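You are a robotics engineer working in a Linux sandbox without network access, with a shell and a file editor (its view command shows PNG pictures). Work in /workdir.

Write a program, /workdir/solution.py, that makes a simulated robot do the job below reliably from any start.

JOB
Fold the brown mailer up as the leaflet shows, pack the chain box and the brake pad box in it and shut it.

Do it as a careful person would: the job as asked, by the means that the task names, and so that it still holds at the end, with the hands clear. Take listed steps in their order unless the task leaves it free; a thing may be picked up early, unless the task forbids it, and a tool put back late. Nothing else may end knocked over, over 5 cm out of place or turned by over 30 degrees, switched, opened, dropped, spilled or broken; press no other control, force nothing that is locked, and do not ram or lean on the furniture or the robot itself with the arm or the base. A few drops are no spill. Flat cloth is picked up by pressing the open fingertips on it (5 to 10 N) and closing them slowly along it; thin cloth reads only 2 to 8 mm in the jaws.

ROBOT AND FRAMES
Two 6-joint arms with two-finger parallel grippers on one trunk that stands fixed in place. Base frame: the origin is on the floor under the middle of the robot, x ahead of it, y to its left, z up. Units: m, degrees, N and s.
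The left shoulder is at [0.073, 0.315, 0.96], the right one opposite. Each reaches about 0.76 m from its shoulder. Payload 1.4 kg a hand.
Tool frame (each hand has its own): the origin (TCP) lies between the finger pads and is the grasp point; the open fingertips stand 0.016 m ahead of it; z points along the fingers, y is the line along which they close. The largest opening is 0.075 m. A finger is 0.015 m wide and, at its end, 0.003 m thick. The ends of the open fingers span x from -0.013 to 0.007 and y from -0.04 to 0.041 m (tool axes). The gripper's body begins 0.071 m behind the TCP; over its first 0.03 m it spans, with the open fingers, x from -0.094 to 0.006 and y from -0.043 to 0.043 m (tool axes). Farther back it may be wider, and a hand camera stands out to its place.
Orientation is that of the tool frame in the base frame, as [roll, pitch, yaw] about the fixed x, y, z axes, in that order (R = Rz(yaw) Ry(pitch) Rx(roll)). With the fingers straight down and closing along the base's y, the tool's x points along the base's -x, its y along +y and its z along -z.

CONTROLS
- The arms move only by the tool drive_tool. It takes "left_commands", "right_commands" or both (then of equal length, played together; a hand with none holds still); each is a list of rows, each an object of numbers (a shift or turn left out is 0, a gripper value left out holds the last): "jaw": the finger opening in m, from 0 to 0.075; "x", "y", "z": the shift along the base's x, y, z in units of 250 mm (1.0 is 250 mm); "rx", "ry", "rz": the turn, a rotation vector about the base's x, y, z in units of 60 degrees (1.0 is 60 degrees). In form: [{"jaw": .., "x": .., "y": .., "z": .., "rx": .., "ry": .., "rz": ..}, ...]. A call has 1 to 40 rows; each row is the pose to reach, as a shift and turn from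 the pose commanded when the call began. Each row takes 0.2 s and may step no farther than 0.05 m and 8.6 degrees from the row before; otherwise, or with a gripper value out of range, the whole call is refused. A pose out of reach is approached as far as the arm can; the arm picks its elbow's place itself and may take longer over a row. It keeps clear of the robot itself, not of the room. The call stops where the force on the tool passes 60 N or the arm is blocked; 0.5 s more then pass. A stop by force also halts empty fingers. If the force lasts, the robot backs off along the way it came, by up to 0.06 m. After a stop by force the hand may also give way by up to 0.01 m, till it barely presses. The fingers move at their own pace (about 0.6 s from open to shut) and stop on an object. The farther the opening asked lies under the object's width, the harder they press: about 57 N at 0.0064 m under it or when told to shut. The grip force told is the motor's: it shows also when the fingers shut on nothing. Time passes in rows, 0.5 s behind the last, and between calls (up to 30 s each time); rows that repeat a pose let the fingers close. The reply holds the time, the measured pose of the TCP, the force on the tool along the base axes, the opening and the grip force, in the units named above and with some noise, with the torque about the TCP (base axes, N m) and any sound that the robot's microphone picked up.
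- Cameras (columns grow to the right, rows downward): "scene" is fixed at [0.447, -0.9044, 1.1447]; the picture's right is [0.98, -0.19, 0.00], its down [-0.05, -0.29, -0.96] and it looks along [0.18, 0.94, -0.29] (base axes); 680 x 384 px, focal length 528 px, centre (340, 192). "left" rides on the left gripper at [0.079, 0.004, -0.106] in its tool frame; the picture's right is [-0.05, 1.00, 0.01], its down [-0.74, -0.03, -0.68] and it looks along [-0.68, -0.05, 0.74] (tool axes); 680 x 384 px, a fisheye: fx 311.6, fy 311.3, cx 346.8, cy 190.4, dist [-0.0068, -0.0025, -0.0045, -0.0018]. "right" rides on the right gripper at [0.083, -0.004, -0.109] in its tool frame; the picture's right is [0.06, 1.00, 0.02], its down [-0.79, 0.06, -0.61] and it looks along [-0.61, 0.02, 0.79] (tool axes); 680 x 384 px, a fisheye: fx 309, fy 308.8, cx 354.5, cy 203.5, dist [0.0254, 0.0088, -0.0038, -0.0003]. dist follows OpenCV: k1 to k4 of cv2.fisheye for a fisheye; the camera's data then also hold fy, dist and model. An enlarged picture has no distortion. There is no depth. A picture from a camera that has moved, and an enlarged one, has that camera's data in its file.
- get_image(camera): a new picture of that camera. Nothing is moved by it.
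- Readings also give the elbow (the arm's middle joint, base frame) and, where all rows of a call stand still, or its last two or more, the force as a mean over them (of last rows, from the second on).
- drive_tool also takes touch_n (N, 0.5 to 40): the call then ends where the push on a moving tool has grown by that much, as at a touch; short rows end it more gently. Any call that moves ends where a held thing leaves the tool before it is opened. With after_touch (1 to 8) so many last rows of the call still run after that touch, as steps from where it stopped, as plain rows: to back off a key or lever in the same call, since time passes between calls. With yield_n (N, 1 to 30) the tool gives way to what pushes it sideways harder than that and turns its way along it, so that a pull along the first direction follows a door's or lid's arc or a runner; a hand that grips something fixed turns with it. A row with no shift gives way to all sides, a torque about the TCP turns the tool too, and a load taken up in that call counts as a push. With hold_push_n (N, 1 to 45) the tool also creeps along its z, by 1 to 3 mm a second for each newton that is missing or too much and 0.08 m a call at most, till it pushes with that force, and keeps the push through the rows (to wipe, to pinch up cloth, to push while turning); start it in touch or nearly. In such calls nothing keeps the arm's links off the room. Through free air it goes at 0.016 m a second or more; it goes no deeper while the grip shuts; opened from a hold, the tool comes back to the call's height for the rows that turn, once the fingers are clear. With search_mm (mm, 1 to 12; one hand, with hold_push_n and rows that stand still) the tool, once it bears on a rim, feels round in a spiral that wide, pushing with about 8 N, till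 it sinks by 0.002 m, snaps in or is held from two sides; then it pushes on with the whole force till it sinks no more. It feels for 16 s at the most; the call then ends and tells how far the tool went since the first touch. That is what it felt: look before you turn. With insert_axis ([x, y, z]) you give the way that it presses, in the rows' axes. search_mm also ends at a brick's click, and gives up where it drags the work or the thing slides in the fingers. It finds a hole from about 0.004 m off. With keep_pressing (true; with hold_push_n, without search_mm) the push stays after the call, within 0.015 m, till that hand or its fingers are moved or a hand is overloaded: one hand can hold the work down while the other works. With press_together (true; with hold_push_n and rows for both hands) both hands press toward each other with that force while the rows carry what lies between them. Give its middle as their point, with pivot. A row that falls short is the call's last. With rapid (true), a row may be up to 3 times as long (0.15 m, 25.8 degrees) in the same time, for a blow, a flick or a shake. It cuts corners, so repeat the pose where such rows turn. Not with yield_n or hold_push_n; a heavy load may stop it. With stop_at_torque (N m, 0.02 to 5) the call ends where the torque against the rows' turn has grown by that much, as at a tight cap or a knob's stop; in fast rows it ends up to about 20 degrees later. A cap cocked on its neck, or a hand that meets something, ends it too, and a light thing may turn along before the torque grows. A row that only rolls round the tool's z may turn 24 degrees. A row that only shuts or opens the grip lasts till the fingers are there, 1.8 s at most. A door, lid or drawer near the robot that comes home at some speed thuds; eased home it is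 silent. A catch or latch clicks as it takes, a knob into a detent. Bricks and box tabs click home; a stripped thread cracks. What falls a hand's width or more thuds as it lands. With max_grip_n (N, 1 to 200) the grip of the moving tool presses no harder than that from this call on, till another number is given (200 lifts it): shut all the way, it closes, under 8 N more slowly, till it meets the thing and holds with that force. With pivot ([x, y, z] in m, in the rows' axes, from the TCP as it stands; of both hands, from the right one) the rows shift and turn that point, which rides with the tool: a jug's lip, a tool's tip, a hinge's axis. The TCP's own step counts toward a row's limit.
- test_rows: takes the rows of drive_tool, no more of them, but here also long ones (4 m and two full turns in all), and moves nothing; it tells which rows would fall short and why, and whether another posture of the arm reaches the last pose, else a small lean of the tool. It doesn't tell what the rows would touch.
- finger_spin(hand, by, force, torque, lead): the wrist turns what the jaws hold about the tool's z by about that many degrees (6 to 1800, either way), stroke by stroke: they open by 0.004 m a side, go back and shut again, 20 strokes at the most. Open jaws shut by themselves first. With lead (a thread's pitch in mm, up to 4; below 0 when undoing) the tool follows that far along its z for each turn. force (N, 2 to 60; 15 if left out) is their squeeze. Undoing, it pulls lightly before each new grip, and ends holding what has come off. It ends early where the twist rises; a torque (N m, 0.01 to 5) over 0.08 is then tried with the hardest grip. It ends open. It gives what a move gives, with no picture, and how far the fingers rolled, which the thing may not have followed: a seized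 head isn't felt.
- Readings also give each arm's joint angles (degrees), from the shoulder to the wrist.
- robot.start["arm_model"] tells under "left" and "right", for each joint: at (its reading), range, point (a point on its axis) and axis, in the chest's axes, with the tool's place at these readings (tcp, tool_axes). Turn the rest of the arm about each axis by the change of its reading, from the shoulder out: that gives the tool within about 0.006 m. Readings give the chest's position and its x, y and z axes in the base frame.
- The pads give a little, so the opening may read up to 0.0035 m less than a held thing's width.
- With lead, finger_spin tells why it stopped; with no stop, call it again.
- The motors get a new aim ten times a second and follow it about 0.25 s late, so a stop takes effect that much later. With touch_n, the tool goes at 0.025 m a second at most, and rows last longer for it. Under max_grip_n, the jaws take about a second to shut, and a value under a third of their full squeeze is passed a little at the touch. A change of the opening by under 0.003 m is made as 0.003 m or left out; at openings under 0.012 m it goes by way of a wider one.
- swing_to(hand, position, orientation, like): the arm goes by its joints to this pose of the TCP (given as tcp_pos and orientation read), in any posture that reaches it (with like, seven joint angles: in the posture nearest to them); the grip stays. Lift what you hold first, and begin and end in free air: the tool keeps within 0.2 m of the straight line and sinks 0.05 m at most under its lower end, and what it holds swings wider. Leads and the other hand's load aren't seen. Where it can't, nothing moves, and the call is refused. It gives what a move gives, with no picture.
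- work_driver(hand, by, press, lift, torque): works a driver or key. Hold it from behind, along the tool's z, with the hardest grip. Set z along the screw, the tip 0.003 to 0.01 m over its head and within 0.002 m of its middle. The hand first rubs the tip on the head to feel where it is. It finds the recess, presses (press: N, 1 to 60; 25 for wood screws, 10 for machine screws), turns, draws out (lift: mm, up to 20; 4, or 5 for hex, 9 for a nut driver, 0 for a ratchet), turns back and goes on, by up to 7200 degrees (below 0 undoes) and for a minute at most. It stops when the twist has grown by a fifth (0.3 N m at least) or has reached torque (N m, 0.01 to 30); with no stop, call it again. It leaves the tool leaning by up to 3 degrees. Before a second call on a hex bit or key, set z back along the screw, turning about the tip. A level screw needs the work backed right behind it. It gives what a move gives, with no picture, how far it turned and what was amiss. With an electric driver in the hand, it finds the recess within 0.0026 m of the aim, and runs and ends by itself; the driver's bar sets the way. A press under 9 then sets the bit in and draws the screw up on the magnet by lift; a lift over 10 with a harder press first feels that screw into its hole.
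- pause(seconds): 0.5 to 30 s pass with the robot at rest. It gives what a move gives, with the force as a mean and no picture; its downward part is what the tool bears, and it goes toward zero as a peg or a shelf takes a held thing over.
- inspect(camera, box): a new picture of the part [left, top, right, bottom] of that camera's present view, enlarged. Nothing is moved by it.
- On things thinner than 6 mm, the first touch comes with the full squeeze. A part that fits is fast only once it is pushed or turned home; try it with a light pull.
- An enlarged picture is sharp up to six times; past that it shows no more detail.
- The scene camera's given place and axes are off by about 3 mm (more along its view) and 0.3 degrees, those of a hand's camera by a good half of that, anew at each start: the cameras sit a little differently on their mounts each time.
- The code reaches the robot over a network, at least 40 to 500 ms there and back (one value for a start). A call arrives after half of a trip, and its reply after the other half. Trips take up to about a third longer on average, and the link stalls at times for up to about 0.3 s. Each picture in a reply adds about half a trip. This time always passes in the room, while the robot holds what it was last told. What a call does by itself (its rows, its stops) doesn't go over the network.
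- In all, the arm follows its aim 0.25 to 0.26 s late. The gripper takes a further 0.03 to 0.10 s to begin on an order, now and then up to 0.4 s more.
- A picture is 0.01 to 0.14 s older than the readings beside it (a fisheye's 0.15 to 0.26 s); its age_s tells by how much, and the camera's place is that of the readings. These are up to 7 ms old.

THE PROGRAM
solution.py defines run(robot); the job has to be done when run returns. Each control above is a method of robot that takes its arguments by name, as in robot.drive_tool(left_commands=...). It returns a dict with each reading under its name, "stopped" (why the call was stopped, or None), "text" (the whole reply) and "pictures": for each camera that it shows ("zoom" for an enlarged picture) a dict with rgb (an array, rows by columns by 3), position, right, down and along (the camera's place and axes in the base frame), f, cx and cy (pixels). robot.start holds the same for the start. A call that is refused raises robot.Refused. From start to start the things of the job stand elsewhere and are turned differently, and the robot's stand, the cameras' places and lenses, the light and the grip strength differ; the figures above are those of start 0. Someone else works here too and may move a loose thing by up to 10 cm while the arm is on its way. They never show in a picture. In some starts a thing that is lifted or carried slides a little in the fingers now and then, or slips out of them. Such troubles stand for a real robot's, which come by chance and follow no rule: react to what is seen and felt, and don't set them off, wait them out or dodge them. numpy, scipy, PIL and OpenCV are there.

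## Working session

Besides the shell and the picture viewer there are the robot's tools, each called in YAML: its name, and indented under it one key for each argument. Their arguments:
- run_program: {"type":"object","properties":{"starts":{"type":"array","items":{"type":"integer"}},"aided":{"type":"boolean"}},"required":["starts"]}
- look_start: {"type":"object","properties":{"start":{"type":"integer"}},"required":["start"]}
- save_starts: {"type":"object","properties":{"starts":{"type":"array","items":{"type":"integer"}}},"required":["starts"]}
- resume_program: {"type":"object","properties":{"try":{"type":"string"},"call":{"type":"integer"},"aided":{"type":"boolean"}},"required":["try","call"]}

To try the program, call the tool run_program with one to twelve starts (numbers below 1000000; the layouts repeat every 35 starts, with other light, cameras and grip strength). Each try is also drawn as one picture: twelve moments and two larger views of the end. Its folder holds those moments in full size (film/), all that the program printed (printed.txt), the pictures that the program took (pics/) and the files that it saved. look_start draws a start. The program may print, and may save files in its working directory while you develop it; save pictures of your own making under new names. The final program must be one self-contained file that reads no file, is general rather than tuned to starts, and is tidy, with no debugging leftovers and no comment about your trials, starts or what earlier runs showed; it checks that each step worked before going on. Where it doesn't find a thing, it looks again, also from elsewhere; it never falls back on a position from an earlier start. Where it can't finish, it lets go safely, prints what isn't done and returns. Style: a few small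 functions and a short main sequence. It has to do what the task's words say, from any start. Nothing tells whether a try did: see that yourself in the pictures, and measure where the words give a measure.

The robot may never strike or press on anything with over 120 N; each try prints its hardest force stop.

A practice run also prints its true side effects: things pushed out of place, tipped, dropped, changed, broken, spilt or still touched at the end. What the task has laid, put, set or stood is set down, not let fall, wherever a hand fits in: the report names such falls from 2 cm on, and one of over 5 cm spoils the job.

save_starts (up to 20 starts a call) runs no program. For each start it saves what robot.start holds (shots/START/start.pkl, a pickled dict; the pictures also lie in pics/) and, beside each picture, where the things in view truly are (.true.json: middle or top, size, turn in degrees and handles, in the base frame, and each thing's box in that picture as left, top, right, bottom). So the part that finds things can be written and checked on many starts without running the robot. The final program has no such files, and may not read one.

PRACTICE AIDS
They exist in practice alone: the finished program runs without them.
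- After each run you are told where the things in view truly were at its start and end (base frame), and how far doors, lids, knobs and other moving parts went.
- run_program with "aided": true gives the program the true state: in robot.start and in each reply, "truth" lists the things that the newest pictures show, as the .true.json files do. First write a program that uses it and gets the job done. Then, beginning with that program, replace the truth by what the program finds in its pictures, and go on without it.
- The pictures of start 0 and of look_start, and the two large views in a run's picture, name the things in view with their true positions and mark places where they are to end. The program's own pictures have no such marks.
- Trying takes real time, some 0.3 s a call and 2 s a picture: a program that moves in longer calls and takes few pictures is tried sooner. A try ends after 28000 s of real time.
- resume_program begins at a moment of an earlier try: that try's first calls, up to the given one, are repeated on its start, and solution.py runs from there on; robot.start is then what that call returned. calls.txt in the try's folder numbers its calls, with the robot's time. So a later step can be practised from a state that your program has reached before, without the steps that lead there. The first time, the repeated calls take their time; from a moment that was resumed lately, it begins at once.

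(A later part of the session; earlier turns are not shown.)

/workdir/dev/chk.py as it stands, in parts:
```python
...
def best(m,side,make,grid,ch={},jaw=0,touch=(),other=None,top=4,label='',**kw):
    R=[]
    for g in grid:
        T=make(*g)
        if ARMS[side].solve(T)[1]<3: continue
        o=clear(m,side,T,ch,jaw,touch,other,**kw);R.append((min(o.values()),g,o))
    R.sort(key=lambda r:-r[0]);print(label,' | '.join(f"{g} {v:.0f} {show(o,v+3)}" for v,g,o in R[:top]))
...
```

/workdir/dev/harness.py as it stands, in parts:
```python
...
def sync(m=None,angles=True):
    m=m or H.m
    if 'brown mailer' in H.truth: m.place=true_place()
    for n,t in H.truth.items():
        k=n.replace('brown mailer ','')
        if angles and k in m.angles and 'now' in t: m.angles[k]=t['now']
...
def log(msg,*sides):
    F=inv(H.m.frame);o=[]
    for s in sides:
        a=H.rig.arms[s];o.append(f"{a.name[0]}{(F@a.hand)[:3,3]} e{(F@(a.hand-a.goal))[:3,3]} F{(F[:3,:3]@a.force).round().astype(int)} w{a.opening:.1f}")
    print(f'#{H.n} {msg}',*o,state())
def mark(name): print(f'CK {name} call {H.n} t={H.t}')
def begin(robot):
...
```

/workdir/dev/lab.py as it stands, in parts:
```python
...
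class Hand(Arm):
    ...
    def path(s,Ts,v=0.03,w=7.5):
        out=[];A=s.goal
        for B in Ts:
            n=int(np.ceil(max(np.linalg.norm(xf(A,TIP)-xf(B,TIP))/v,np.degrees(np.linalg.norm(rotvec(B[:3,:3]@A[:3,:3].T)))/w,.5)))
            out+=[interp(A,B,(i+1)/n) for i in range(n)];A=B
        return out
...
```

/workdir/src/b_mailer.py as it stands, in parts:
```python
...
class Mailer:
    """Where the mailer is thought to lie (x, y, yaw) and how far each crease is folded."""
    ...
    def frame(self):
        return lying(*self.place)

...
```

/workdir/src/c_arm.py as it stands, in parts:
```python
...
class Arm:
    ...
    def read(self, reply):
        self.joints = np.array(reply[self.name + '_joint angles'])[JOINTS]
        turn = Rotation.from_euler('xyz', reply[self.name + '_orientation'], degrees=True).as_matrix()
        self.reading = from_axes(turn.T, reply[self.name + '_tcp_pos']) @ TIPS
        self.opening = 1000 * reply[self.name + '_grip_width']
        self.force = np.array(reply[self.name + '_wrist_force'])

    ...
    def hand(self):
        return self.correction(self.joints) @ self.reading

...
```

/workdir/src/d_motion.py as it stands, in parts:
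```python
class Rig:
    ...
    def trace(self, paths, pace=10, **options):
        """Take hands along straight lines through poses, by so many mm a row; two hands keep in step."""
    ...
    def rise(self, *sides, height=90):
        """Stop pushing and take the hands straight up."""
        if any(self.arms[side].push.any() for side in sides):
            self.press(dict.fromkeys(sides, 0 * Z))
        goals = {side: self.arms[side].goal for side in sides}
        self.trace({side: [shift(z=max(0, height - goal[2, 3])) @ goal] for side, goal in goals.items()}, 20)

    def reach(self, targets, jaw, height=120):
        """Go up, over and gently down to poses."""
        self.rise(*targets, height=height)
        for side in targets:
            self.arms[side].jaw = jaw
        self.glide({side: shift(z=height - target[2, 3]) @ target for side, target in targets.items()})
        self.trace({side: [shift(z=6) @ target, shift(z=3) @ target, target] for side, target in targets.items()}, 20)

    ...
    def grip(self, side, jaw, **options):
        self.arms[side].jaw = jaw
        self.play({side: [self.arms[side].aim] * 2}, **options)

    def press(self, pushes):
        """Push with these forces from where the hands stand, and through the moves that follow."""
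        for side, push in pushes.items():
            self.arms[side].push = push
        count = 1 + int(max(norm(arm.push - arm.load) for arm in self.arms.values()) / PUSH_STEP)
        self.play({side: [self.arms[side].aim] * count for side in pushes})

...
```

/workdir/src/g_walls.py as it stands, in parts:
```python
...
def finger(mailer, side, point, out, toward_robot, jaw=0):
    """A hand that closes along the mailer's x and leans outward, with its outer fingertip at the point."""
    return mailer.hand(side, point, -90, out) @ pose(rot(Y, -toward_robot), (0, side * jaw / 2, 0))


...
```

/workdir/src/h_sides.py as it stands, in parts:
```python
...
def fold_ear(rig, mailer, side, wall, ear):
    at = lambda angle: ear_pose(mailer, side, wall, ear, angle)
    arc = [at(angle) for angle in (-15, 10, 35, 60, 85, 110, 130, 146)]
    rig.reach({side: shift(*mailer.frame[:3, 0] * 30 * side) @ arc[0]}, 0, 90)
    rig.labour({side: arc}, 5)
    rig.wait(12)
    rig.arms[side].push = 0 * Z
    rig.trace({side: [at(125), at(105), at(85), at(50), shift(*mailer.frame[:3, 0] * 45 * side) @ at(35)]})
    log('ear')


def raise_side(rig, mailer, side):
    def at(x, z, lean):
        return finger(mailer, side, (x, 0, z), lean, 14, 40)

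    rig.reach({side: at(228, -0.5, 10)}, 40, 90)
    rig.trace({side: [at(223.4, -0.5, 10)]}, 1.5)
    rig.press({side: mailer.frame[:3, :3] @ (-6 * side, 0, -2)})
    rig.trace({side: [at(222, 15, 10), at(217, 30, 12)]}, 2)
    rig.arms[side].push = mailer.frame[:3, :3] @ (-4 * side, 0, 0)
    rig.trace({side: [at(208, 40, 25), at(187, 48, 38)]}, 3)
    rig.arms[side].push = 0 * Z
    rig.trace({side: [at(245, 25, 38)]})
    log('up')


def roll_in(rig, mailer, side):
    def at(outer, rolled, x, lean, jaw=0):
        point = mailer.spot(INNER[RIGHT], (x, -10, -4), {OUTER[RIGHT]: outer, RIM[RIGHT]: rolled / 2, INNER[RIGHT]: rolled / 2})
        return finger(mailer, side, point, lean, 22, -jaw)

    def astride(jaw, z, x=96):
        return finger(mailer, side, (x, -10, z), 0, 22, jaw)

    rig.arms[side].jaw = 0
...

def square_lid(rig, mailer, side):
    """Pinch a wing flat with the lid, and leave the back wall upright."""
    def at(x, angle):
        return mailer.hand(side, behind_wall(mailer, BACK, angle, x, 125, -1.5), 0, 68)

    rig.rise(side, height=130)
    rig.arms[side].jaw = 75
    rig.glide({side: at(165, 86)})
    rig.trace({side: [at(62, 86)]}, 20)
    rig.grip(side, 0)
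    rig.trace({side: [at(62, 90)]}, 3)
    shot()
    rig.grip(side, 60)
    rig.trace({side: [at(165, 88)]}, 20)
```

```bash
cd /workdir && cat src/e_vision.py src/f_survey.py; cat dev/seq_walls.py dev/chk.py dev/dry.py dev/tr dev/sheet.py dev/off.py
```

```text
# ---------------------------------------------------------------- pictures

def sample(image, pixels):
    flat = pixels.reshape(-1, pixels.shape[-2], 2).astype(np.float32)
    return cv2.remap(image, flat, None, cv2.INTER_LINEAR).reshape(pixels.shape[:-1] + image.shape[2:])


def blurred(image, sigma):
    return cv2.GaussianBlur(image.astype(np.float32), (0, 0), sigma)


class View:
    """A picture of a hand's camera, with the places that show the mat and that may show card."""

    def __init__(self, picture, arm):
        self.picture, self.arm, self.joints, self.reading = picture, arm, arm.joints, arm.reading
        self.camera = self.placed(arm.errors)
        self.rgb = blurred(picture['rgb'], 0.6)
        red, green, blue = cv2.split(blurred(picture['rgb'], 1.5) + 10)
        self.blueness = np.log(blue / green)
        plain = (green > 60) & (self.blueness < 0.05)
        self.mat_tint = arm.mat_tint or np.percentile(np.log(red / green)[plain], 4)
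        self.redness = np.log(red / green) - self.mat_tint
        self.mat = blurred(plain & (self.redness < 0.16), 1)
        self.card = blurred((red > 80) & (self.redness > 0.23), 1)

    def placed(self, errors):
        return self.arm.correction(self.joints, errors) @ self.reading @ pose(rot(errors[10:13])) @ self.arm.mount

    def pixels(self, points, camera=None):
        camera, picture = self.camera if camera is None else camera, self.picture
        rays = (points - camera[:3, 3]) @ camera[:3, :3]
        across = np.hypot(rays[..., 0], rays[..., 1]) + 1e-9
        angle = np.arctan2(across, rays[..., 2])
        radius = np.where(angle < 1.15, angle * np.polyval([*picture['dist'][::-1], 1], angle ** 2), 9)
        focal, centre = (picture['f'], picture['fy']), (picture['cx'] - 0.5, picture['cy'] - 0.5)
        return rays[..., :2] * (radius / across)[..., None] * focal + centre

    def across(self, points, normals, camera=None):
        """The pixels of points on level edges and the edges' outward normals in the picture."""
        pixels = self.pixels(points, camera)
        along = self.pixels(points + np.cross(Z, normals), camera) - pixels
        return pixels, along[:, ::-1] * (-1, 1) / (norm(along, axis=1)[:, None] + 1e-9)


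CELL = 4
GRID = np.stack(np.meshgrid(np.arange(0, 900, CELL), np.arange(-700, 700, CELL), 0, indexing='ij'), -1)[:, :, 0]
BLANK_EDGE, BLANK_NORMALS = (np.vstack(part) for part in zip(*EDGES.values()))


def search_blank(view):
    """Roughly where the flat blank lies, by its outline against the mat."""
    pixels = view.pixels(GRID)
    mat, card = sample(view.mat, pixels), sample(view.card, pixels)
    best = (-np.inf, None)
    for yaw in range(0, 360, 5):
        shape = np.zeros((161, 161), np.float32)
        for *_, outline in PANELS.values():
            cv2.fillConvexPoly(shape, np.int32(80.5 + (outline @ rot(Z, yaw)[:2, :2].T)[:, ::-1] / CELL), 1)
        ring = cv2.dilate(shape, np.ones((17, 17))) - shape
        score = cv2.matchTemplate(card - 2 * mat, shape, cv2.TM_CCORR) + 3 * cv2.matchTemplate(mat, ring, cv2.TM_CCORR)
        _, top, _, (column, row) = cv2.minMaxLoc(score)
        best = max(best, (top, (*GRID[row + 80, column + 80, :2], wrap(yaw))))
    return np.array(best[1], float)


def peak(profiles):
    """The height and the fractional index of each row's highest value."""
    index = np.clip(profiles.argmax(1), 1, profiles.shape[1] - 2)
    before, top, after = (profiles[np.arange(len(index)), index + k] for k in (-1, 0, 1))
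    return top, index + np.clip((before - after) / (2 * (before - 2 * top + after) - 1e-6), -1, 1)


def sight_blank(view, camera, doubt):
    """The camera's pose in the flat blank's frame and its weight, from a guess off by up to doubt degrees."""
    edge, normals = BLANK_EDGE + CARD * Z, BLANK_NORMALS

    def contrast(trial):
        inner, outer = (view.pixels(edge[::3] + gap * normals[::3], trial) for gap in (-7, 7))
        return sample(view.card, inner) @ sample(view.mat, outer)

    turns = np.arange(-doubt, doubt + 0.1)
    camera = max((camera @ pose(rot((a, b, c))) for a in turns for b in turns for c in turns[::2]), key=contrast)
    near_mat, red = cv2.dilate(view.mat, np.ones((5, 5))), view.rgb[..., 0].copy()
    for reach in (16, 12, 8, 5, 3, 2, 2):
        pixels, out = view.across(edge, normals, camera)
        line = pixels[:, None] + np.arange(-reach - 1, reach + 1.1, 0.5)[:, None] * out[:, None]
        likely = sample(view.card, line - 3 * out[:, None]) * sample(near_mat, line + 3 * out[:, None]) > 0.3
        shades = sample(red, line)
        drop, index = peak((shades[:, :-2] - shades[:, 2:]) * likely[:, 1:-1])
        seen = (drop > 10) & (pixels > 3).all(1) & (pixels < np.subtract(red.shape[::-1], 4)).all(1)
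        found = pixels + (index / 2 - reach - 0.4)[:, None] * out
        for _ in range(3):
            miss, slope = jacobian(lambda move: ((view.pixels(edge[seen], camera @ twist(move)) - found[seen])
                                                 * out[seen]).sum(1), np.zeros(6))
            weighted = slope.T / (1 + (5 * miss / reach) ** 2)
            weight = weighted @ slope + 0.02 * np.eye(6)
            camera = camera @ twist(-np.linalg.solve(weight, weighted @ miss))
    if (abs(miss) < 1).sum() < max(100, 0.8 * seen.sum()):
        return None
    return camera, np.linalg.cholesky(inv(0.5 * inv(weight) + np.diag([0.1] * 3 + [0.004] * 3))).T


def align_camera(arm, views):
    """Correct the camera's place on the hand by where it shows the open fingertips."""
    tips, found = np.array([(4.2, -39.2, -1), (4.2, 39.2, -1)]), []
    mean, steps = np.mean([view.rgb[..., 1] for view in views], 0), np.arange(-10, 10, 0.125)
    for guess in views[0].pixels(tips, arm.mount):
        patch = guess + np.stack(np.meshgrid(steps, steps + 3), -1)
        shades = sample(mean, patch)
        found.append(patch[2 * shades < np.median(shades[:40]) + np.percentile(shades, 2)][:400].mean(0))
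    miss, slope = jacobian(lambda move: (views[0].pixels(tips, arm.mount @ shift(*move)) - found).ravel(), np.zeros(3))
    move = -np.linalg.lstsq(slope, miss, rcond=None)[0]
    if norm(move) < 9:
        arm.mount = arm.mount @ shift(*move)


def calibrate(arms, place, sights):
    """Fit both arms' errors and the blank's place to the cameras' poses as seen against the blank."""
    size = len(USUAL_ERRORS)
    usual, spread = np.r_[place, USUAL_ERRORS, USUAL_ERRORS], np.r_[[100] * 3, ERROR_SPREAD, ERROR_SPREAD]
    values = np.r_[place, arms[LEFT].errors, arms[RIGHT].errors]
    for _ in range(2):
        normal, pull = np.diag(spread ** -2.0), (usual - values) / spread ** 2
        for view, camera, weight in sights:
            own = np.r_[:3, 3 + size * (view.arm.side == RIGHT) + np.arange(size)]
            miss, slope = jacobian(lambda v: weight @ untwist(inv(lying(*v[:3]) @ camera) @ view.placed(v[3:])),
                                   values[own])
            normal[np.ix_(own, own)] += slope.T @ slope
            pull[own] -= slope.T @ miss
        values = values + np.linalg.solve(normal, pull)
    place, arms[LEFT].errors, arms[RIGHT].errors = np.split(values, [3, 3 + size])
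    return place


def viewpoint(arm, attitude, target, distance):
    """The hand's pose, turned as given, from which its camera sees the target just above the fingers."""
    return shift(*(target - carry(attitude @ arm.mount, (0, -0.3 * distance, distance)))) @ attitude


def survey_poses(arm, mailer, count=9):
    """Poses from which the blank is in view, as different from each other as the arm allows."""
    random, found = np.random.default_rng(0), []
    middle = carry(mailer.frame, (0, 50, 0))
    home = bearing(arm.points[0] - middle)
    for _ in range(400):
        roll, lean, tilt, distance = random.uniform((-100, -10, -45, 260), (100, 55, 45, 400))
        attitude = pose(rot(heading(home), tilt)) @ hand_at((0, 0, 0), home + roll, lean, home)
        target = viewpoint(arm, attitude, middle, distance)
        parts = carry(target, [(0, 0, 0), (100, 0, -130), (-45, 0, -190)])
        if parts[:, 2].min() > 110 and parts[:, 0].min() > 230 and parts[:, 0].max() < mailer.place[0] + 180:
            joints, margin = arm.solve(target)
            if margin > 6 and joints[2] > 75 and (arm.side * parts[:, 1]).max() < 190:
                found.append((joints * (3, 2, 1, 1.5, 1.5, 0.7), target))
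    chosen = found[:1]
    while 0 < len(chosen) < count:
        chosen.append(max(found, key=lambda new: min(norm(new[0] - old[0]) for old in chosen)))
    return [target for joints, target in sorted(chosen, key=lambda entry: entry[0][5])]


def spot_blank(rig, side):
    """Look for the flat blank from one place after another."""
    arm = rig.arms[side]
    for y, turn in ((80, 0), (200, 40), (-20, 0), (120, 80)):
        rig.glide({side: hand_at((400, -y * side, 260), 180 + turn * side, 20, 180 + turn * side)})
        view = rig.look(side)
        place = search_blank(view)
        sight = sight_blank(view, inv(lying(*place)) @ view.camera, 4)
        if sight:
            arm.mat_tint = view.mat_tint
            return place, (view, *sight)
    raise Trouble('the flat mailer is not to be seen')


def survey(rig):
    """Find the flat blank and, with it as the pattern, each arm's errors."""
    sights = []
    for side, arm in rig.arms.items():
        rig.park(-side)
        guess, sight = spot_blank(rig, side)
        place = calibrate(rig.arms, place if sights else guess, sights + [sight])
        sights.append(sight)
        for number, target in enumerate(survey_poses(arm, Mailer(place))):
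            rig.glide({side: target})
            view = rig.look(side)
            sight = sight_blank(view, inv(lying(*place)) @ view.camera, 6 if number < 3 else 2)
            if sight:
                sights.append((view, *sight))
                place = calibrate(rig.arms, place, sights)
        align_camera(arm, [view for view, *_ in sights if view.arm is arm])
    place = calibrate(rig.arms, place, sights)
    return Mailer(place), sights


import sys;sys.path.insert(0,'/workdir/dev')
import harness
from harness import *
def run(robot):
    rig,m=begin(robot);L,R=rig.arms[LEFT],rig.arms[RIGHT];rig.talk=0
    harness.log=harness.shot=lambda *a,**k:None
    rig.park(RIGHT)
    mark('flat')
    hold_down(rig,m,LEFT,10,10,60)
    sync(angles=False);scoop_lid(rig,m,RIGHT);log('scooped')
    rig.rise(LEFT,height=140);rig.trace({LEFT:[m.hand(LEFT,(150,0,140),0,35)]},30)
    sync(angles=False);tip_up(rig,m,RIGHT)
    sync(angles=False);crease_front(rig,m,RIGHT);log('front')
    rig.rise(RIGHT,height=140)
    sync(angles=False);raise_back(rig,m,RIGHT);log('back')
    mark('walls')
from off import *
np.set_printoptions(precision=0)
SHORT=lambda n:''.join(w[0] for w in n.split()) if n!='floor' else 'fl'
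s0=pickle.load(open('/workdir/shots/0/start.pkl','rb'));ARMS={k:Arm(s0,k) for k in (LEFT,RIGHT)}
def box(P,lo,hi):
    d=np.maximum(np.stack(lo,-1)-P,P-np.stack(hi,-1));return norm(np.maximum(d,0),axis=-1)+np.minimum(d.max(-1),0)
def hand_sdf(P,jaw):
    """P in tip frame; returns dict part->distance"""
    x,y,h=P[:,0],abs(P[:,1]),-P[:,2];Q=np.c_[x,y,h];o=np.ones(len(P))
    t=np.interp(h,[0,28,66,80],[2.5,6.7,21,21]);x0=np.interp(h,[0,62,75],[-5.5,-56,-89]);x1=np.interp(h,[0,80],[5.5,11])
    D={'fing':box(Q,[x0,o*jaw/2,0*o],[x1,jaw/2+t,80*o]),'body':box(Q,[-95.5,-50,80],[5,43,115])}
    d=np.c_[np.hypot(x+45.5,y)-31,abs(h-170)-55];D['wrist']=norm(np.maximum(d,0),axis=1)+np.minimum(d.max(1),0)
    D['cam']=np.minimum(box(Q,[-20,-9,128],[85,6,140]),norm(Q-(88,0,132),axis=1)-24)
    return D
_g=np.stack(np.meshgrid(np.arange(-230,231,3.),np.arange(-120,280,3.)),-1).reshape(-1,2)
PTS={}
for n,p in PANELS.items():
    e=np.vstack([a+r*np.linspace(0,1,40)[:,None] for a,r,_ in zip(*sides_of(p[3]))]);q=np.vstack([_g[outside(p[3],_g)<0],e]);PTS[n]=np.c_[q,np.full(len(q),1.5)]
def hand_pts(jaw): return np.array([(x,y*sg,-h) for sg in(1,-1) for x,y,h in[(11,jaw/2+21,66),(-56,jaw/2+21,62),(-89,jaw/2+21,75),(-95,43,80),(5,43,80),(88,20,132),(110,0,132),(88,0,110),(-45,31,220),(-76,0,220)]])
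def check(m,side,T,ch={},jaw=0,label='',thr=10):
    q,mg=ARMS[side].solve(T);F=m.folds(ch);o=[]
    for n,P in PTS.items():
        Q=carry(inv(T)@m.frame@F[n],P);D=hand_sdf(Q,jaw);k=min(D,key=lambda k:D[k].min());d=D[k].min()-1.5
        if d<thr: o.append(f'{SHORT(n)}:{k}{d:.0f}'+(f'@{-Q[D[k].argmin(),2]:.0f}' if k=='fing' else ''))
    low=carry(T,hand_pts(jaw));pts=ARMS[side].chain(q)[1]
    print(f'{label:8s} m{mg:4.0f} q{q} low{low[:,2].min():4.0f} j4z{pts[3,2]-740:4.0f} x{low[:,0].min():4.0f}',*o)
_c=np.stack(np.meshgrid(np.arange(-100,116,5.),np.arange(-55,56,5.),-np.arange(78,230,5.)),-1).reshape(-1,3)
_D=hand_sdf(_c,0);BODY=_c[np.minimum(np.minimum(_D['body'],_D['wrist']),_D['cam'])<1]
def wound(side,T,F):
    a=ARMS[side];q=a.solve(T)[0];h,p,ax=a.chain(q);return a.true_pose(q+GIVE*(np.cross(ax,h[:3,3]-p)@F)/1000)
def gap(A,B):
    D=hand_sdf(carry(inv(A)@B,BODY),0);return min(D[k].min() for k in('body','wrist','cam'))
def cyl(P,a,b,r):
    u=(b-a)/norm(b-a);t=(P-(a+b)/2)@u;d=np.c_[norm(P-(a+b)/2-t[:,None]*u,axis=1)-r,abs(t)-norm(b-a)/2];return norm(np.maximum(d,0),axis=1)+np.minimum(d.max(1),0)
def arm_sdf(side,T,q,W,jaw):
    a=ARMS[side];h,p,ax=a.chain(q+a.slack(q,a.errors));p=carry(T@inv(h),p);c=carry(T,(-45.5,0,-182.3));u=(p[4]-c)/norm(p[4]-c)
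    D=hand_sdf(carry(inv(T),W),jaw);D['j5']=cyl(W,c+30*u,c+100*u,32);D['fore']=np.minimum(cyl(W,p[2],p[3],38),norm(W-p[3],axis=1)-45)
    return D,c+85*u
def clear(m,side,T,ch={},jaw=0,touch=(),other=None,step=3,hmin=35):
    q,mg=ARMS[side].solve(T);F=m.folds(ch);o={'lim':mg,'J3':q[2]-55}
    names=np.concatenate([[n]*len(P[::step]) for n,P in PTS.items()]);W=np.vstack([carry(m.frame@F[n],P[::step]) for n,P in PTS.items()])
    D,j5=arm_sdf(side,T,q,W,jaw);h=-carry(inv(T),W)[:,2]
    D['fing']=np.where(np.isin(names,touch)&(h<hmin),99,D['fing']+8*np.isin(names,touch))
    for k,d in D.items(): o[SHORT(names[d.argmin()])+':'+k]=d.min()-1.5
    P=carry(T,np.vstack([hand_pts(jaw),BODY[::11]]));o['mat']=min(P[:,2].min(),j5[2]-35);o['plat']=np.maximum(P[:,0]-172,P[:,2]-118).min()
    if other is not None: o['arms']=gap(T,other)-45
    return o
def show(o,thr=14): return ' '.join(f'{k}{v:.0f}' for k,v in sorted(o.items(),key=lambda e:e[1]) if v<thr)
def best(m,side,make,grid,ch={},jaw=0,touch=(),other=None,top=4,label='',**kw):
    R=[]
    for g in grid:
        T=make(*g)
        if ARMS[side].solve(T)[1]<3: continue
        o=clear(m,side,T,ch,jaw,touch,other,**kw);R.append((min(o.values()),g,o))
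    R.sort(key=lambda r:-r[0]);print(label,' | '.join(f"{g} {v:.0f} {show(o,v+3)}" for v,g,o in R[:top]))
BODY=BODY[::3]
"""python dry.py CALL : dry-run solution.py from the newest checkpoint with that call number (kinematics only)"""
import sys,os;os.chdir('/tmp');sys.path.insert(0,'/workdir/dev')
import chk,harness as h
from harness import *
if '/' in sys.argv[1]:
    r,c=sys.argv[1].split('/');k,d,H.m,hh=[e for e in stream(glob.glob(f'/workdir/runs/{r}*/ck.pkl')[0]) if e[3]['n']<=int(c)][-1]
else: f=max(glob.glob(f'/workdir/ck/*_{sys.argv[1]}_*.pkl'),key=os.path.getmtime);k,d,H.m,hh=pickle.load(open(f,'rb'))
rig=H.rig=Rig.__new__(Rig);rig.__dict__.update(d);H.n=hh['n'];H.truth={};H.extra=hh['extra']
H.t=0
for a in rig.arms.values():
    if not hasattr(a,'push'): a.push=a.load=np.zeros(3)
if len(sys.argv)>2: H.m.place=np.array(eval(sys.argv[2]),float)
seen={}
def where():
    fr=sys._getframe(2);st=[]
    while fr:
        if fr.f_code.co_name not in('play','<module>','<lambda>'): st.append(f'{fr.f_code.co_name}:{fr.f_lineno}')
        fr=fr.f_back
    return '/'.join(st[::-1][:3])
_step=Arm.step_to
def step_to(a,aim):
    _step(a,aim);a.joints=aim;a.reading=shift(*.8*a.load)@a.chain(aim)[0];a.opening=max(a.jaw,getattr(H,'held',0))
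    T=a.correction(aim)@a.order;P=carry(T,chk.BODY[::3]);o=rig.arms[-a.side]
    vals={'platform':np.maximum(P[:,0]-172,P[:,2]-118).min()-8,'mat':carry(a.goal,np.vstack([chk.hand_pts(a.jaw),chk.BODY[::3]]))[:,2].min()-6,'arms':chk.gap(T,o.correction(o.aim)@o.order)-50 if norm(T[:3,3]-o.goal[:3,3])<330 else 99,
          'J3':aim[2]-60,'limit':min((aim-a.range[:,0]).min(),(a.range[:,1]-aim).min())-8}
    for n,v in vals.items():
        if v<0: key=(where(),a.name,n);seen[key]=min(v,seen.get(key,0))
Arm.step_to=step_to
def call(s,*a,**k): H.n+=1;return dict(stopped=None,text='')
Rig.call=call
h.begin=lambda r:(rig,H.m)
for n in('tab','zoom','shot','mark','peek','sync','log'): setattr(h,n,lambda *a,**k:None)
g={};exec(compile(open('/workdir/solution.py').read(),'solution.py','exec'),g)
try: g['run'](None)
finally:
    for k,v in seen.items(): print(*k,round(v))
    print('calls',H.n)
#!/bin/bash
# tr [first last] : trace lines of the newest run that changed something
d=$(ls -d /workdir/runs/* | tail -1); [ -n "$3" ] && d=/workdir/runs/$3
cut -d' ' -f1,3- $d/trace.txt | grep -v '^#[0-9]* | $' | awk -v a=${1:-0} -v b=${2:-99999} '{n=substr($1,2)+0; if(n>=a&&n<=b)print}'
import sys,glob,cv2,numpy as np,os
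d=sys.argv[1] if len(sys.argv)>1 and sys.argv[1]!='-' else sorted(glob.glob('/workdir/runs/*'))[-1]
fs=sorted(glob.glob(d+'/s[0-9]*.png'))
if len(sys.argv)>2: fs=[fs[i] for i in eval('np.r_['+sys.argv[2]+']') if i<len(fs)]
ims=[cv2.imread(f) for f in fs]
c=2 if len(ims)<=4 else 3
if len(ims)>6: ims=[cv2.resize(i,None,fx=.75,fy=.75,interpolation=cv2.INTER_AREA) for i in ims]
if len(ims)>12: c=4
while len(ims)%c: ims.append(ims[0]*0)
cv2.imwrite('/tmp/s.png',np.vstack([np.hstack(ims[i:i+c]) for i in range(0,len(ims),c)])); print(d,len(fs))
import sys,pickle,time,glob,os;sys.path.insert(0,'/workdir/dev');import build;build.load(globals())
np.set_printoptions(precision=2,suppress=True,linewidth=220)
def load_views(run,arms=None,pat='v*'):
    st=int(run.split('start')[1])
    if arms is None:
        s=pickle.load(open(f'/workdir/shots/{st%35}/start.pkl','rb'));arms={k:Arm(s,k) for k in (LEFT,RIGHT)}
    V=[]
    for f in sorted(glob.glob(f'/workdir/runs/{run}/{pat}.pkl')):
        d=pickle.load(open(f,'rb'));a=arms[d['side']];p=d['pic'];a.joints=d['hands'][d['side']][2]
        a.reading=d.get('reading',from_axes([p['right'],p['down'],p['along']],p['position'])@inv(a.mount))
        v=View(p,a);v.d=d;v.n=int(os.path.basename(f)[1:5]);V.append(v)
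    return arms,V
def sheet(ims,c=2,k=1,f='/tmp/s.png'):
    ims=[np.ascontiguousarray(i).astype('uint8') for i in ims]
    while len(ims)%c: ims.append(ims[0]*0)
    im=np.vstack([np.hstack(ims[i:i+c]) for i in range(0,len(ims),c)])[...,::-1]
    cv2.imwrite(f,cv2.resize(im,None,fx=k,fy=k,interpolation=cv2.INTER_AREA))
def dots(im,u,col=(255,0,0),r=1):
    im=np.ascontiguousarray(im).copy()
    for p in u:
        if abs(p).max()<3000: cv2.circle(im,tuple(np.round(p).astype(int).tolist()),r,col,-1)
    return im
```

```bash
cd /workdir && ls runs | tail -12; ls runs/056_start1 runs/050_start1; for r in 049 050 051; do echo "== $r"; cat runs/${r}_start1/solution.py 2>/dev/null; done
```

```text
047_start1
048_start106
048_start36
048_start71
049_start1
050_start1
051_start1
052_start1
053_start1
054_start1
055_start1
056_start1
runs/050_start1:
calls.txt
ck.pkl
film
film.png
pics
printed.txt
s000.png
s001.png
s002.png
solution.py
trace.txt

runs/056_start1:
calls.txt
ck.pkl
film
film.png
printed.txt
solution.py
trace.txt
== 049
import sys;sys.path.insert(0,'/workdir/dev')
from harness import *
def run(robot):
    rig,m=begin(robot);L,R=rig.arms[LEFT],rig.arms[RIGHT];rig.talk=0
    S=lambda:sync(angles=False)
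    rig.trace({LEFT:[m.hand(LEFT,(150,0,140),0,35)]},30)
    S();tip_up(rig,m,RIGHT)
    S();crease_front(rig,m,RIGHT)
    rig.rise(RIGHT,height=130);mark('front')
    S();raise_back(rig,m,RIGHT)
    S();hold_down(rig,m,LEFT,70,0,24)
    mark('walls')
    S();fold_ear(rig,m,RIGHT,BACK,BACK_EAR)
    S();fold_ear(rig,m,RIGHT,FRONT,FRONT_EAR)
    mark('ears')
    S();raise_side(rig,m,RIGHT)
    S();roll_in(rig,m,RIGHT)
    mark('rolled')
== 050
import sys;sys.path.insert(0,'/workdir/dev')
from harness import *
def run(robot):
    rig,m=begin(robot);L,R=rig.arms[LEFT],rig.arms[RIGHT];rig.talk=0
    S=lambda:sync(angles=False)
    S()
    rig.reach({RIGHT:m.hand(RIGHT,(75,-80,45),0,44,-45)},0,90)
    rig.trace({RIGHT:[m.hand(RIGHT,(75,y,45),0,44,-45) for y in(-57,)]},5)
    rig.trace({RIGHT:[m.hand(RIGHT,(75,y,45),0,44,-45) for y in(-75,)]},5)
    S();raise_side(rig,m,RIGHT)
    S();roll_in(rig,m,RIGHT)
    mark('rolled')
== 051
import sys;sys.path.insert(0,'/workdir/dev')
from harness import *
def run(robot):
    rig,m=begin(robot);L,R=rig.arms[LEFT],rig.arms[RIGHT];rig.talk=0
    S=lambda:sync(angles=False)
    S();rig.trace({RIGHT:[m.hand(RIGHT,(165,-75,60),0,44,-45)]},25)
    square_lid(rig,m,RIGHT)
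    S();raise_side(rig,m,RIGHT)
    S();roll_in(rig,m,RIGHT)
    mark('rolled')
```

View /workdir/runs/056_start1/film.png

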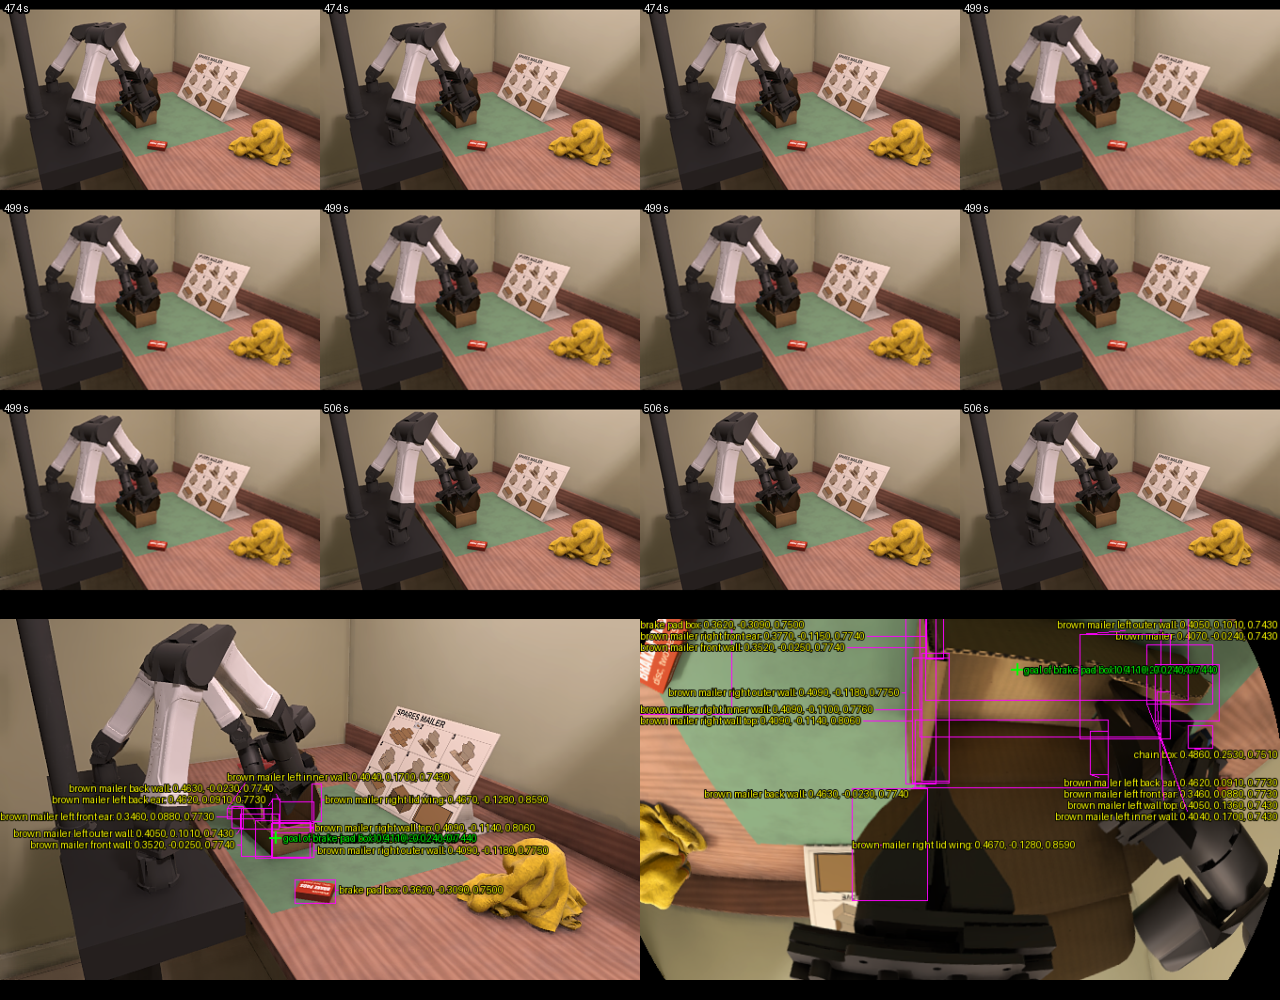

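```bash
cd /workdir && dev/tr 90 200 049_start1 | cut -c1-150
```

```text
#92 L[-150 -1 139] e[0 -1 -1] w60 R[156 154 66] e[0 0 0] w72 | M[397 -25 -87] rlw=20
#93 R[157 156 128] e[0 2 -2] w72 | 
#94 R[86 130 129] e[0 -2 -1] w72 | bw=23
#95 R[86 132 82] e[0 0 1] w72 | 
#96 R[86 165 6] e[0 -1 3] w72 | M[402 -25 -87] rlw=4 tilt=23
#98 R[88 168 140] e[2 2 0] w72 | rlw=12
#99 L[-150 -6 139] e[0 -1 -1] w60 R[87 163 140] e[1 2 0] w72 | 
#100 R[45 -123 141] e[0 -1 1] w0 | 
#101 R[45 -124 23] e[0 -2 0] w0 | 
#102 R[45 -106 3] e[0 -1 0] w0 | 
#104 L[10 37 120] e[0 -1 0] w26 | 
#105 L[12 37 8] e[2 0 4] w26 | fw=2 tilt=8
#106 L[3 30 -9] e[-7 -8 -13] p[0 0 -28] w26 R[46 -106 3] e[1 -2 -1] w0 | M[400 -26 -88] bw=21 fw=18 tilt=1
#108 R[47 -110 7] e[2 -6 -5] w0 | 
#109 R[47 -105 20] e[2 -5 -5] p[-1 2 1] w0 | fw=29
#110 R[46 -90 38] e[1 1 1] p[-1 3 2] w0 | fw=51
#111 R[44 -74 49] e[-1 4 3] p[-1 3 3] w0 | fw=69
#112 R[43 -61 52] e[-2 3 2] p[-1 3 2] w0 | fw=85
#113 R[40 -45 57] e[-5 5 6] p[-1 3 3] w0 | fw=102
#114 R[41 -34 54] e[-4 3 5] p[0 2 2] w0 | fw=115
#115 R[42 -22 46] e[-3 3 4] p[0 2 1] w0 | fw=130
#116 R[43 -15 39] e[-2 2 4] p[1 2 1] w0 | fw=139 rfe=-8 lfe=-8
#117 R[43 -13 36] e[-2 2 4] p[2 1 0] w0 | fw=144 rfe=-18 lfe=-18
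#118 R[44 -12 34] e[-1 2 3] p[2 1 -1] w0 | rfe=-22 lfe=-22
#121 R[45 -91 37] e[0 0 0] w0 | fw=86 rfe=-11 lfe=-11
#122 R[44 -93 128] e[-1 -2 -1] w0 | 
#124 L[9 38 5] e[1 -1 1] w26 R[44 -91 128] e[-1 -2 -1] w0 | 
#125 L[9 38 120] e[1 -1 0] w26 | M[405 -25 -88] tilt=21
#126 L[-32 -4 119] e[-2 -2 -1] w30 | 
#127 L[-31 -2 4] e[-1 0 1] w30 | M[401 -26 -88] tilt=0
#128 L[-38 -11 -7] e[-8 -9 -11] p[0 0 -28] w30 | 
#130 R[168 157 130] e[3 -1 0] w0 | 
#131 R[166 159 19] e[1 0 0] w0 | 
#132 R[63 158 18] e[3 0 -1] w0 | rlw=52
#133 R[61 153 34] e[1 -1 -3] p[-1 0 0] w0 | rlw=50 bw=30
#134 R[61 145 55] e[1 1 -2] p[-1 0 1] w0 | rlw=44 bw=41
#135 R[61 128 76] e[1 2 -3] p[-1 0 1] w0 | rlw=38 l=3 bw=53
#136 R[61 107 93] e[1 4 -2] p[-2 0 2] w0 | rlw=30 bw=66
#137 R[61 81 105] e[1 6 0] p[-2 -1 3] w0 | rlw=25 bw=82 l=-0 tf=-5
#138 R[166 156 29] e[1 0 -1] w0 | bw=34
#139 L[-28 -2 5] e[2 0 1] w30 | 
#140 L[-29 -2 119] e[1 0 -1] w30 | 
#141 L[-199 0 119] e[1 0 -1] w74 | 
#142 L[-200 0 4] e[0 0 1] w74 | M[402 -28 -88]
#143 L[-203 -8 -3] e[-3 -8 -6] p[0 0 -28] w74 | 
#144 L[-205 -6 -3] e[-3 -8 -7] p[0 0 -28] w74 R[62 155 37] e[2 1 0] w0 | rlw=34 low=3 bw=32 tf=-1 tilt=3
#145 R[59 143 56] e[-1 -1 -1] w0 | rlw=32 bw=39 tilt=5
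#146 R[60 127 79] e[0 1 0] w0 | liw=2 lwt=2 bw=44 tilt=8
#147 R[61 106 94] e[1 3 -1] w0 | M[403 -26 -87] rlw=26 bw=58
#148 R[59 76 104] e[-1 1 -1] p[0 -1 1] w0 | bw=80
#149 R[51 47 109] e[1 1 2] p[0 -1 1] w0 | l=2 bw=100 lbe=-2
#150 R[39 14 102] e[-1 -4 1] p[-1 -2 1] w0 | M[402 -28 -88] liw=0 rlw=25 lwt=-0 l=4 low=0 bw=114 tilt=0
#151 R[27 1 77] e[-3 -3 5] p[0 -1 0] w0 | bw=126
#152 R[27 2 55] e[-3 1 6] p[0 -1 0] w0 | bw=136
#153 R[27 0 51] e[-3 3 8] p[1 -1 -2] w0 | l=5 bw=139 rbe=-4
#154 R[28 -1 49] e[-2 1 6] p[1 -2 -3] w0 | rbe=-6 lbe=-6
#156 R[29 -2 47] e[-1 0 4] p[1 -2 -3] w0 | bw=142 rbe=-13 lbe=-13
#157 R[166 127 79] e[1 0 0] w0 | rbe=-1 lbe=-1 l=1
#158 L[-200 -1 5] e[2 0 1] w74 R[163 130 79] e[1 0 0] w0 | 
#159 L[-201 -2 121] e[1 -1 1] w74 | 
#160 L[-72 -1 117] e[-2 -1 -3] w24 | bw=84
#161 L[-70 -1 4] e[0 -1 1] w24 | 
#162 L[-79 -8 -6] e[-9 -8 -10] p[0 0 -28] w24 | 
#164 L[-80 -8 -6] e[-9 -8 -10] p[0 0 -28] w24 R[162 131 89] e[0 1 -1] w0 | 
#165 R[155 72 90] e[-1 0 0] w0 | 
#166 R[155 73 13] e[0 0 1] w0 | 
#167 R[126 72 11] e[0 0 0] w0 | 
#168 R[130 58 13] e[1 3 0] w0 | rbe=12
#169 R[126 39 17] e[0 2 -1] w0 | rbe=36
#170 R[115 23 20] e[1 0 -2] p[0 -1 0] w0 | rbe=58
#171 R[100 16 19] e[1 0 0] p[0 -1 1] w0 | rbe=79
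#172 R[81 15 16] e[-1 -1 -1] p[-1 -1 1] w0 | rbe=104
#173 R[67 19 14] e[-3 -2 0] p[0 -1 1] w0 | rbe=125 bw=79
#174 R[58 27 12] e[-2 -1 0] p[0 -1 1] w0 | rbe=141 bw=77
#175 R[58 28 13] e[-3 0 0] p[0 -1 1] w0 | 
#176 R[170 38 17] e[-1 1 0] w0 | rbe=85
#177 R[169 38 88] e[-1 0 -2] w0 | 
#178 R[156 -72 90] e[0 0 1] w0 | 
#179 R[157 -74 12] e[2 -1 1] w0 | 
#180 R[127 -74 11] e[1 -1 -1] w0 | 
#181 R[129 -56 14] e[-1 -1 1] w0 | rfe=0
#182 R[127 -43 15] e[1 -5 -3] p[0 1 0] w0 | rfe=21
#183 R[115 -14 25] e[1 10 4] p[0 2 1] w0 | rfe=66
#184 R[101 -17 19] e[2 -1 -1] p[-1 0 0] w0 | rfe=82
#185 R[81 -13 16] e[-1 3 0] p[-1 0 0] w0 | rfe=109 fw=84
#186 R[68 -22 14] e[-1 -1 0] p[-1 0 0] w0 | rfe=131
#187 R[59 -28 13] e[-2 0 0] p[-1 0 0] w0 | rfe=146
#188 | fw=82
#189 R[169 -38 15] e[-2 -1 -2] w0 | rfe=87
#191 R[172 -39 88] e[0 -1 -2] w0 | 
#192 R[208 1 91] e[0 1 1] w40 | 
#193 R[208 0 4] e[0 0 1] w40 | 
#194 R[206 0 4] e[2 0 1] w40 | 
#195 R[203 0 4] e[0 0 1] p[-6 0 -2] w41 | 
#196 R[197 -1 32] e[-1 -1 -2] p[-6 0 -2] w41 | riw=8 rwt=9 row=3
#197 L[-80 -10 -7] e[-10 -10 -10] p[0 0 -28] w24 R[181 1 58] e[9 1 -2] p[-4 0 0] w41 | M[402 -25 -87] riw=36 rwt=11 row=-0
#198 R[229 -1 38] e[0 -1 1] w40 | riw=14 rwt=5
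#199 L[-77 -9 -6] e[-10 -10 -10] p[0 0 -28] w24 R[200 -11 5] e[0 -1 -3] w0 | riw=18 rwt=8 row=2
#200 R[185 -9 31] e[2 1 -2] w0 | riw=26 rwt=13 row=10
```

```bash
cd /workdir && cat > dev/t.py <<'E'
from chk import *
m=Mailer((405,-25,-88));m.angles.update({FRONT:88,BACK:88})
for s in (LEFT,RIGHT):
    m.angles.update({FRONT_EAR[s]:88,BACK_EAR[s]:88})
for locked in (0,1):
    if locked: m.angles.update({OUTER[1]:90,RIM[1]:85,INNER[1]:95})
    for x in (40,50,60,70):
        best(m,RIGHT,lambda c,l,t:m.hand(RIGHT,(x,0,3.5),c,l,t),[(c,l,t) for c in(-90,-45,-20,0,20) for l in(10,20,28,35) for t in(-40,-20,0)],jaw=24,touch=(FLOOR,),label=f'{locked} x{x}')
E
cd dev && python t.py
```

```text
0 x40 (0, 20, -40) 3 fw:body3 tf:j54 | (0, 28, -40) -1 fw:fing-1 fw:body-0 | (20, 20, -20) -1 tf:j5-1 fw:fing2 | (-20, 28, -40) -1 fw:fing-1 fw:body1
0 x50 (0, 20, -40) 3 fw:body3 tf:j53 | (-20, 28, -40) -1 fw:fing-1 | (0, 28, -40) -2 fw:body-2 fw:fing-1 | (20, 10, -40) -2 tf:j5-2 fw:fing0
0 x60 (0, 20, -40) 1 rfe:fing1 tf:j52 | (20, 10, -40) -3 tf:j5-3 | (-20, 28, -40) -3 rbe:fing-3 | (-20, 35, -40) -6 rfe:fing-6
0 x70 (-90, 35, -40) -4 rbe:fing-4 rw:body-3 | (20, 10, -40) -6 rfe:fing-6 tf:j5-4 | (-45, 35, -40) -8 rfe:fing-8 | (0, 20, -40) -8 rfe:fing-8
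1 x40 (0, 20, -40) 3 fw:body3 tf:j54 | (0, 28, -40) -1 fw:fing-1 fw:body-0 | (20, 20, -20) -1 tf:j5-1 rwt:fing1 | (-20, 28, -40) -1 fw:fing-1 fw:body1
1 x50 (0, 20, -40) 3 fw:body3 tf:j53 rwt:fing5 | (20, 10, -40) -2 tf:j5-2 fw:fing0 | (0, 28, -40) -2 riw:fing-2 fw:body-2 | (20, 20, -40) -6 fw:fing-6
1 x60 (20, 10, -40) -4 rwt:fing-4 tf:j5-3 | (0, 20, -40) -4 riw:fing-4 | (-90, 35, -40) -7 row:fing-7 rw:body-4 | (0, 28, -40) -9 riw:fing-9
1 x70 (-90, 35, -40) -5 rwt:fing-5 rw:body-3 | (-90, 28, -40) -10 rw:body-10 | (-45, 28, -40) -10 rwt:fing-10 tf:j5-10 | (20, 10, -40) -10 riw:fing-10
```

```bash
cd /workdir && python - <<'E'
import re
s=open('src/h_sides.py').read()
a=s.index("    rig.arms[side].push = 0 * Z\n    rig.grip(side, 0, max_grip_n=20)")
b=s.index("def square_lid")
s=s[:a]+'''    rig.arms[side].push = 0 * Z
    rig.grip(side, 0, max_grip_n=20)
    log('pinched')


def seat_tabs(rig, mailer, side):
    """Wipe down the inner wall, pressing it outward, till its tabs click into the floor's slots."""
    def at(x, z):
        return finger(mailer, side, (x, -12, z), -8, 25, -30)

    rig.arms[side].jaw = 30
    rig.trace({side: [at(84, 26)]}, 3, max_grip_n=200)
    rig.trace({side: [at(80, 50)]}, 5)
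    rig.press({side: 10 * side * mailer.frame[:3, 0]})
    rig.trace({side: [at(84, 38), at(84, 15)]}, 3)
    rig.press({side: 0 * Z})
    rig.trace({side: [at(78, 15)]})
    log('seated')


def hold_wall(rig, mailer, side):
    """Pinch a finished side wall and press it on the mat."""
    rig.reach({side: finger(mailer, side, (89.5, 0, 35), 0, 22)}, 40, 110)
    rig.grip(side, 0, max_grip_n=25)
    rig.press({side: -15 * Z})


'''+s[b:]
s=s.replace("rig.trace({side: [at(208, 40, 25), at(187, 48, 38)]}, 3)","rig.trace({side: [at(208, 40, 25), at(187, 48, 38), at(176, 54, 38)]}, 3)")
open('src/h_sides.py','w').write(s)
E
cat > solution.py <<'E'
import sys;sys.path.insert(0,'/workdir/dev')
from harness import *
def run(robot):
    rig,m=begin(robot);L,R=rig.arms[LEFT],rig.arms[RIGHT];rig.talk=0
    S=lambda:sync(angles=False)
    rig.rise(LEFT,height=100);rig.trace({LEFT:[m.hand(LEFT,(170,0,100),0,35)]},30)
    S();hold_wall(rig,m,RIGHT)
    S();fold_ear(rig,m,LEFT,BACK,BACK_EAR)
    S();fold_ear(rig,m,LEFT,FRONT,FRONT_EAR)
    mark('ears')
    S();raise_side(rig,m,LEFT)
    S();roll_in(rig,m,LEFT)
    S();seat_tabs(rig,m,LEFT)
    rig.rise(LEFT,height=110)
    mark('rolled')
E
python dev/dry.py 056/260
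```

```text
calls 325
```

resume_program:
  try: "056_start1"
  call: 260
  aided: true

```text
start 1: the program ran to its end; ended at 645 s after 66 calls; force stops 0; side effects: wm box right side is still touched; wm box right inner is still touched; wm box right dust is still touched; picture: runs/057_start1/film.png
truly, at the start (base frame, m): brown mailer middle [0.404, -0.023, 0.743], turned -88.0 degrees; chain box middle [0.486, 0.253, 0.751], turned 136.0 degrees; brown mailer inside top [0.408, -0.022, 0.744], turned -88.0 degrees; brake pad box middle [0.362, -0.309, 0.75], turned 136.0 degrees; brown mailer left front ear middle [0.315, 0.088, 0.743], turned to -0.0 degrees (shut 90.0, open 0.0); brown mailer right front ear middle [0.324, -0.14, 0.743], turned to -0.0 degrees (shut 90.0, open 0.0); brown mailer right wall top middle [0.41, -0.182, 0.743], turned to 0.0 degrees (shut 90.0, open 0.0); brown mailer right inner wall middle [0.411, -0.217, 0.743], turned to 0.0 degrees (shut 90.0, open 0.0); brown mailer left outer wall middle [0.399, 0.102, 0.743], turned to -0.0 degrees (shut 90.0, open 0.0); brown mailer right outer wall middle [0.409, -0.147, 0.743], turned to -0.0 degrees (shut 90.0, open 0.0); brown mailer left wall top middle [0.398, 0.137, 0.743], turned to 0.0 degrees (shut 90.0, open 0.0); brown mailer front wall middle [0.319, -0.026, 0.743], turned to 0.0 degrees (shut 90.0, open 0.0); brown mailer left inner wall middle [0.396, 0.171, 0.743], turned to 0.0 degrees (shut 90.0, open 0.0); brown mailer left back ear middle [0.483, 0.094, 0.743], turned to 0.0 degrees (shut 90.0, open 0.0); brown mailer right back ear middle [0.492, -0.133, 0.743], turned to 0.0 degrees (shut 90.0, open 0.0); brown mailer back wall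 middle [0.489, -0.019, 0.743], turned to -0.0 degrees (shut 90.0, open 0.0)
truly, at the end (base frame, m): brown mailer middle [0.421, -0.035, 0.743], turned -91.0 degrees; chain box middle [0.486, 0.253, 0.751], turned 136.0 degrees; brake pad box middle [0.362, -0.309, 0.75], turned 136.0 degrees; brown mailer right wall top middle [0.42, -0.125, 0.806], turned to 82.4 degrees (shut 90.0, open 0.0); brown mailer right inner wall middle [0.42, -0.122, 0.776], turned to 98.0 degrees (shut 90.0, open 0.0); brown mailer right outer wall middle [0.42, -0.129, 0.775], turned to 90.4 degrees (shut 90.0, open 0.0); brown mailer right front ear middle [0.389, -0.125, 0.774], turned to 90.0 degrees (shut 90.0, open 0.0); brown mailer left lid wing middle [0.481, 0.069, 0.858], turned to 0.0 degrees (shut 90.0, open 0.0); brown mailer right lid wing middle [0.473, -0.141, 0.859], turned to 13.2 degrees (shut 90.0, open 0.0); brown mailer front wall middle [0.366, -0.035, 0.774], turned to 88.2 degrees (shut 90.0, open 0.0); brown mailer left front ear middle [0.373, 0.078, 0.773], turned to 13.4 degrees (shut 90.0, open 0.0); brown mailer left back ear middle [0.454, 0.056, 0.774], turned to 85.4 degrees (shut 90.0, open 0.0); brown mailer back wall middle [0.476, -0.036, 0.774], turned to 88.3 degrees (shut 90.0, open 0.0); brown mailer left inner wall middle [0.423, 0.133, 0.778], turned to 71.9 degrees (shut 90.0, open 0.0); brown mailer lid middle [0.48, -0.036, 0.858], turned to -1.1 degrees (shut 90.0, open 0.0); brown mailer left outer wall middle [0.423, 0.089, 0.745], turned to 3.2 degrees (shut 90.0, open 0.0)
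truly, parts that move: brown mailer left front ear turns from 90 (shut) to 0 (open) degrees: -0 at the start, -10.7 to 148.3 on the way, 13.4 at the end; brown mailer right front ear turns from 90 (shut) to 0 (open) degrees: -0 at the start, -0 to 90 on the way, 90 at the end; brown mailer right wall top turns from 90 (shut) to 0 (open) degrees: 0 at the start, 0 to 82.4 on the way, 82.4 at the end; brown mailer right inner wall turns from 90 (shut) to 0 (open) degrees: 0 at the start, 0 to 109.6 on the way, 98 at the end; brown mailer left outer wall turns from 90 (shut) to 0 (open) degrees: -0 at the start, -0 to 61.4 on the way, 3.2 at the end; brown mailer right outer wall turns from 90 (shut) to 0 (open) degrees: -0 at the start, -0 to 90.4 on the way, 90.4 at the end; brown mailer left wall top turns from 90 (shut) to 0 (open) degrees: 0 at the start, -0.2 to 18.4 on the way, 4.7 at the end; brown mailer front wall turns from 90 (shut) to 0 (open) degrees: 0 at the start, 0 to 88.4 on the way, 88.2 at the end
resume mismatch 0.0
#281 ear M[-0. -1. -0.] bw=88 fw=88 lbe=85 lfe=-11 rfe=90 riw=99 rlw=13 row=90 rwt=81
#294 ear M[ 1.  1. -0.] bw=88 fw=88 lbe=85 lfe=88 l=-1 rfe=90 riw=99 rlw=13 row=90 rwt=81
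CK ears call 294 t=588.0
#302 up M[ 7.  0. -1.] bw=88 fw=88 lbe=85 lfe=88 liw=30 lwt=7 l=-1 rfe=90 riw=98 rlw=13 row=90 rwt=82
#319 pinched M[-0. -0. -0.] bw=88 fw=88 lbe=87 lfe=89 liw=151 low=22 lwt=13 rfe=90 riw=98 rlw=13 row=90 rwt=82
#325 seated M[-1. -0. -0.] bw=88 fw=88 lbe=85 lfe=11 liw=72 low=3 lwt=5 rfe=90 riw=98 rlw=13 row=90 rwt=82
CK rolled call 326 t=645.3
```

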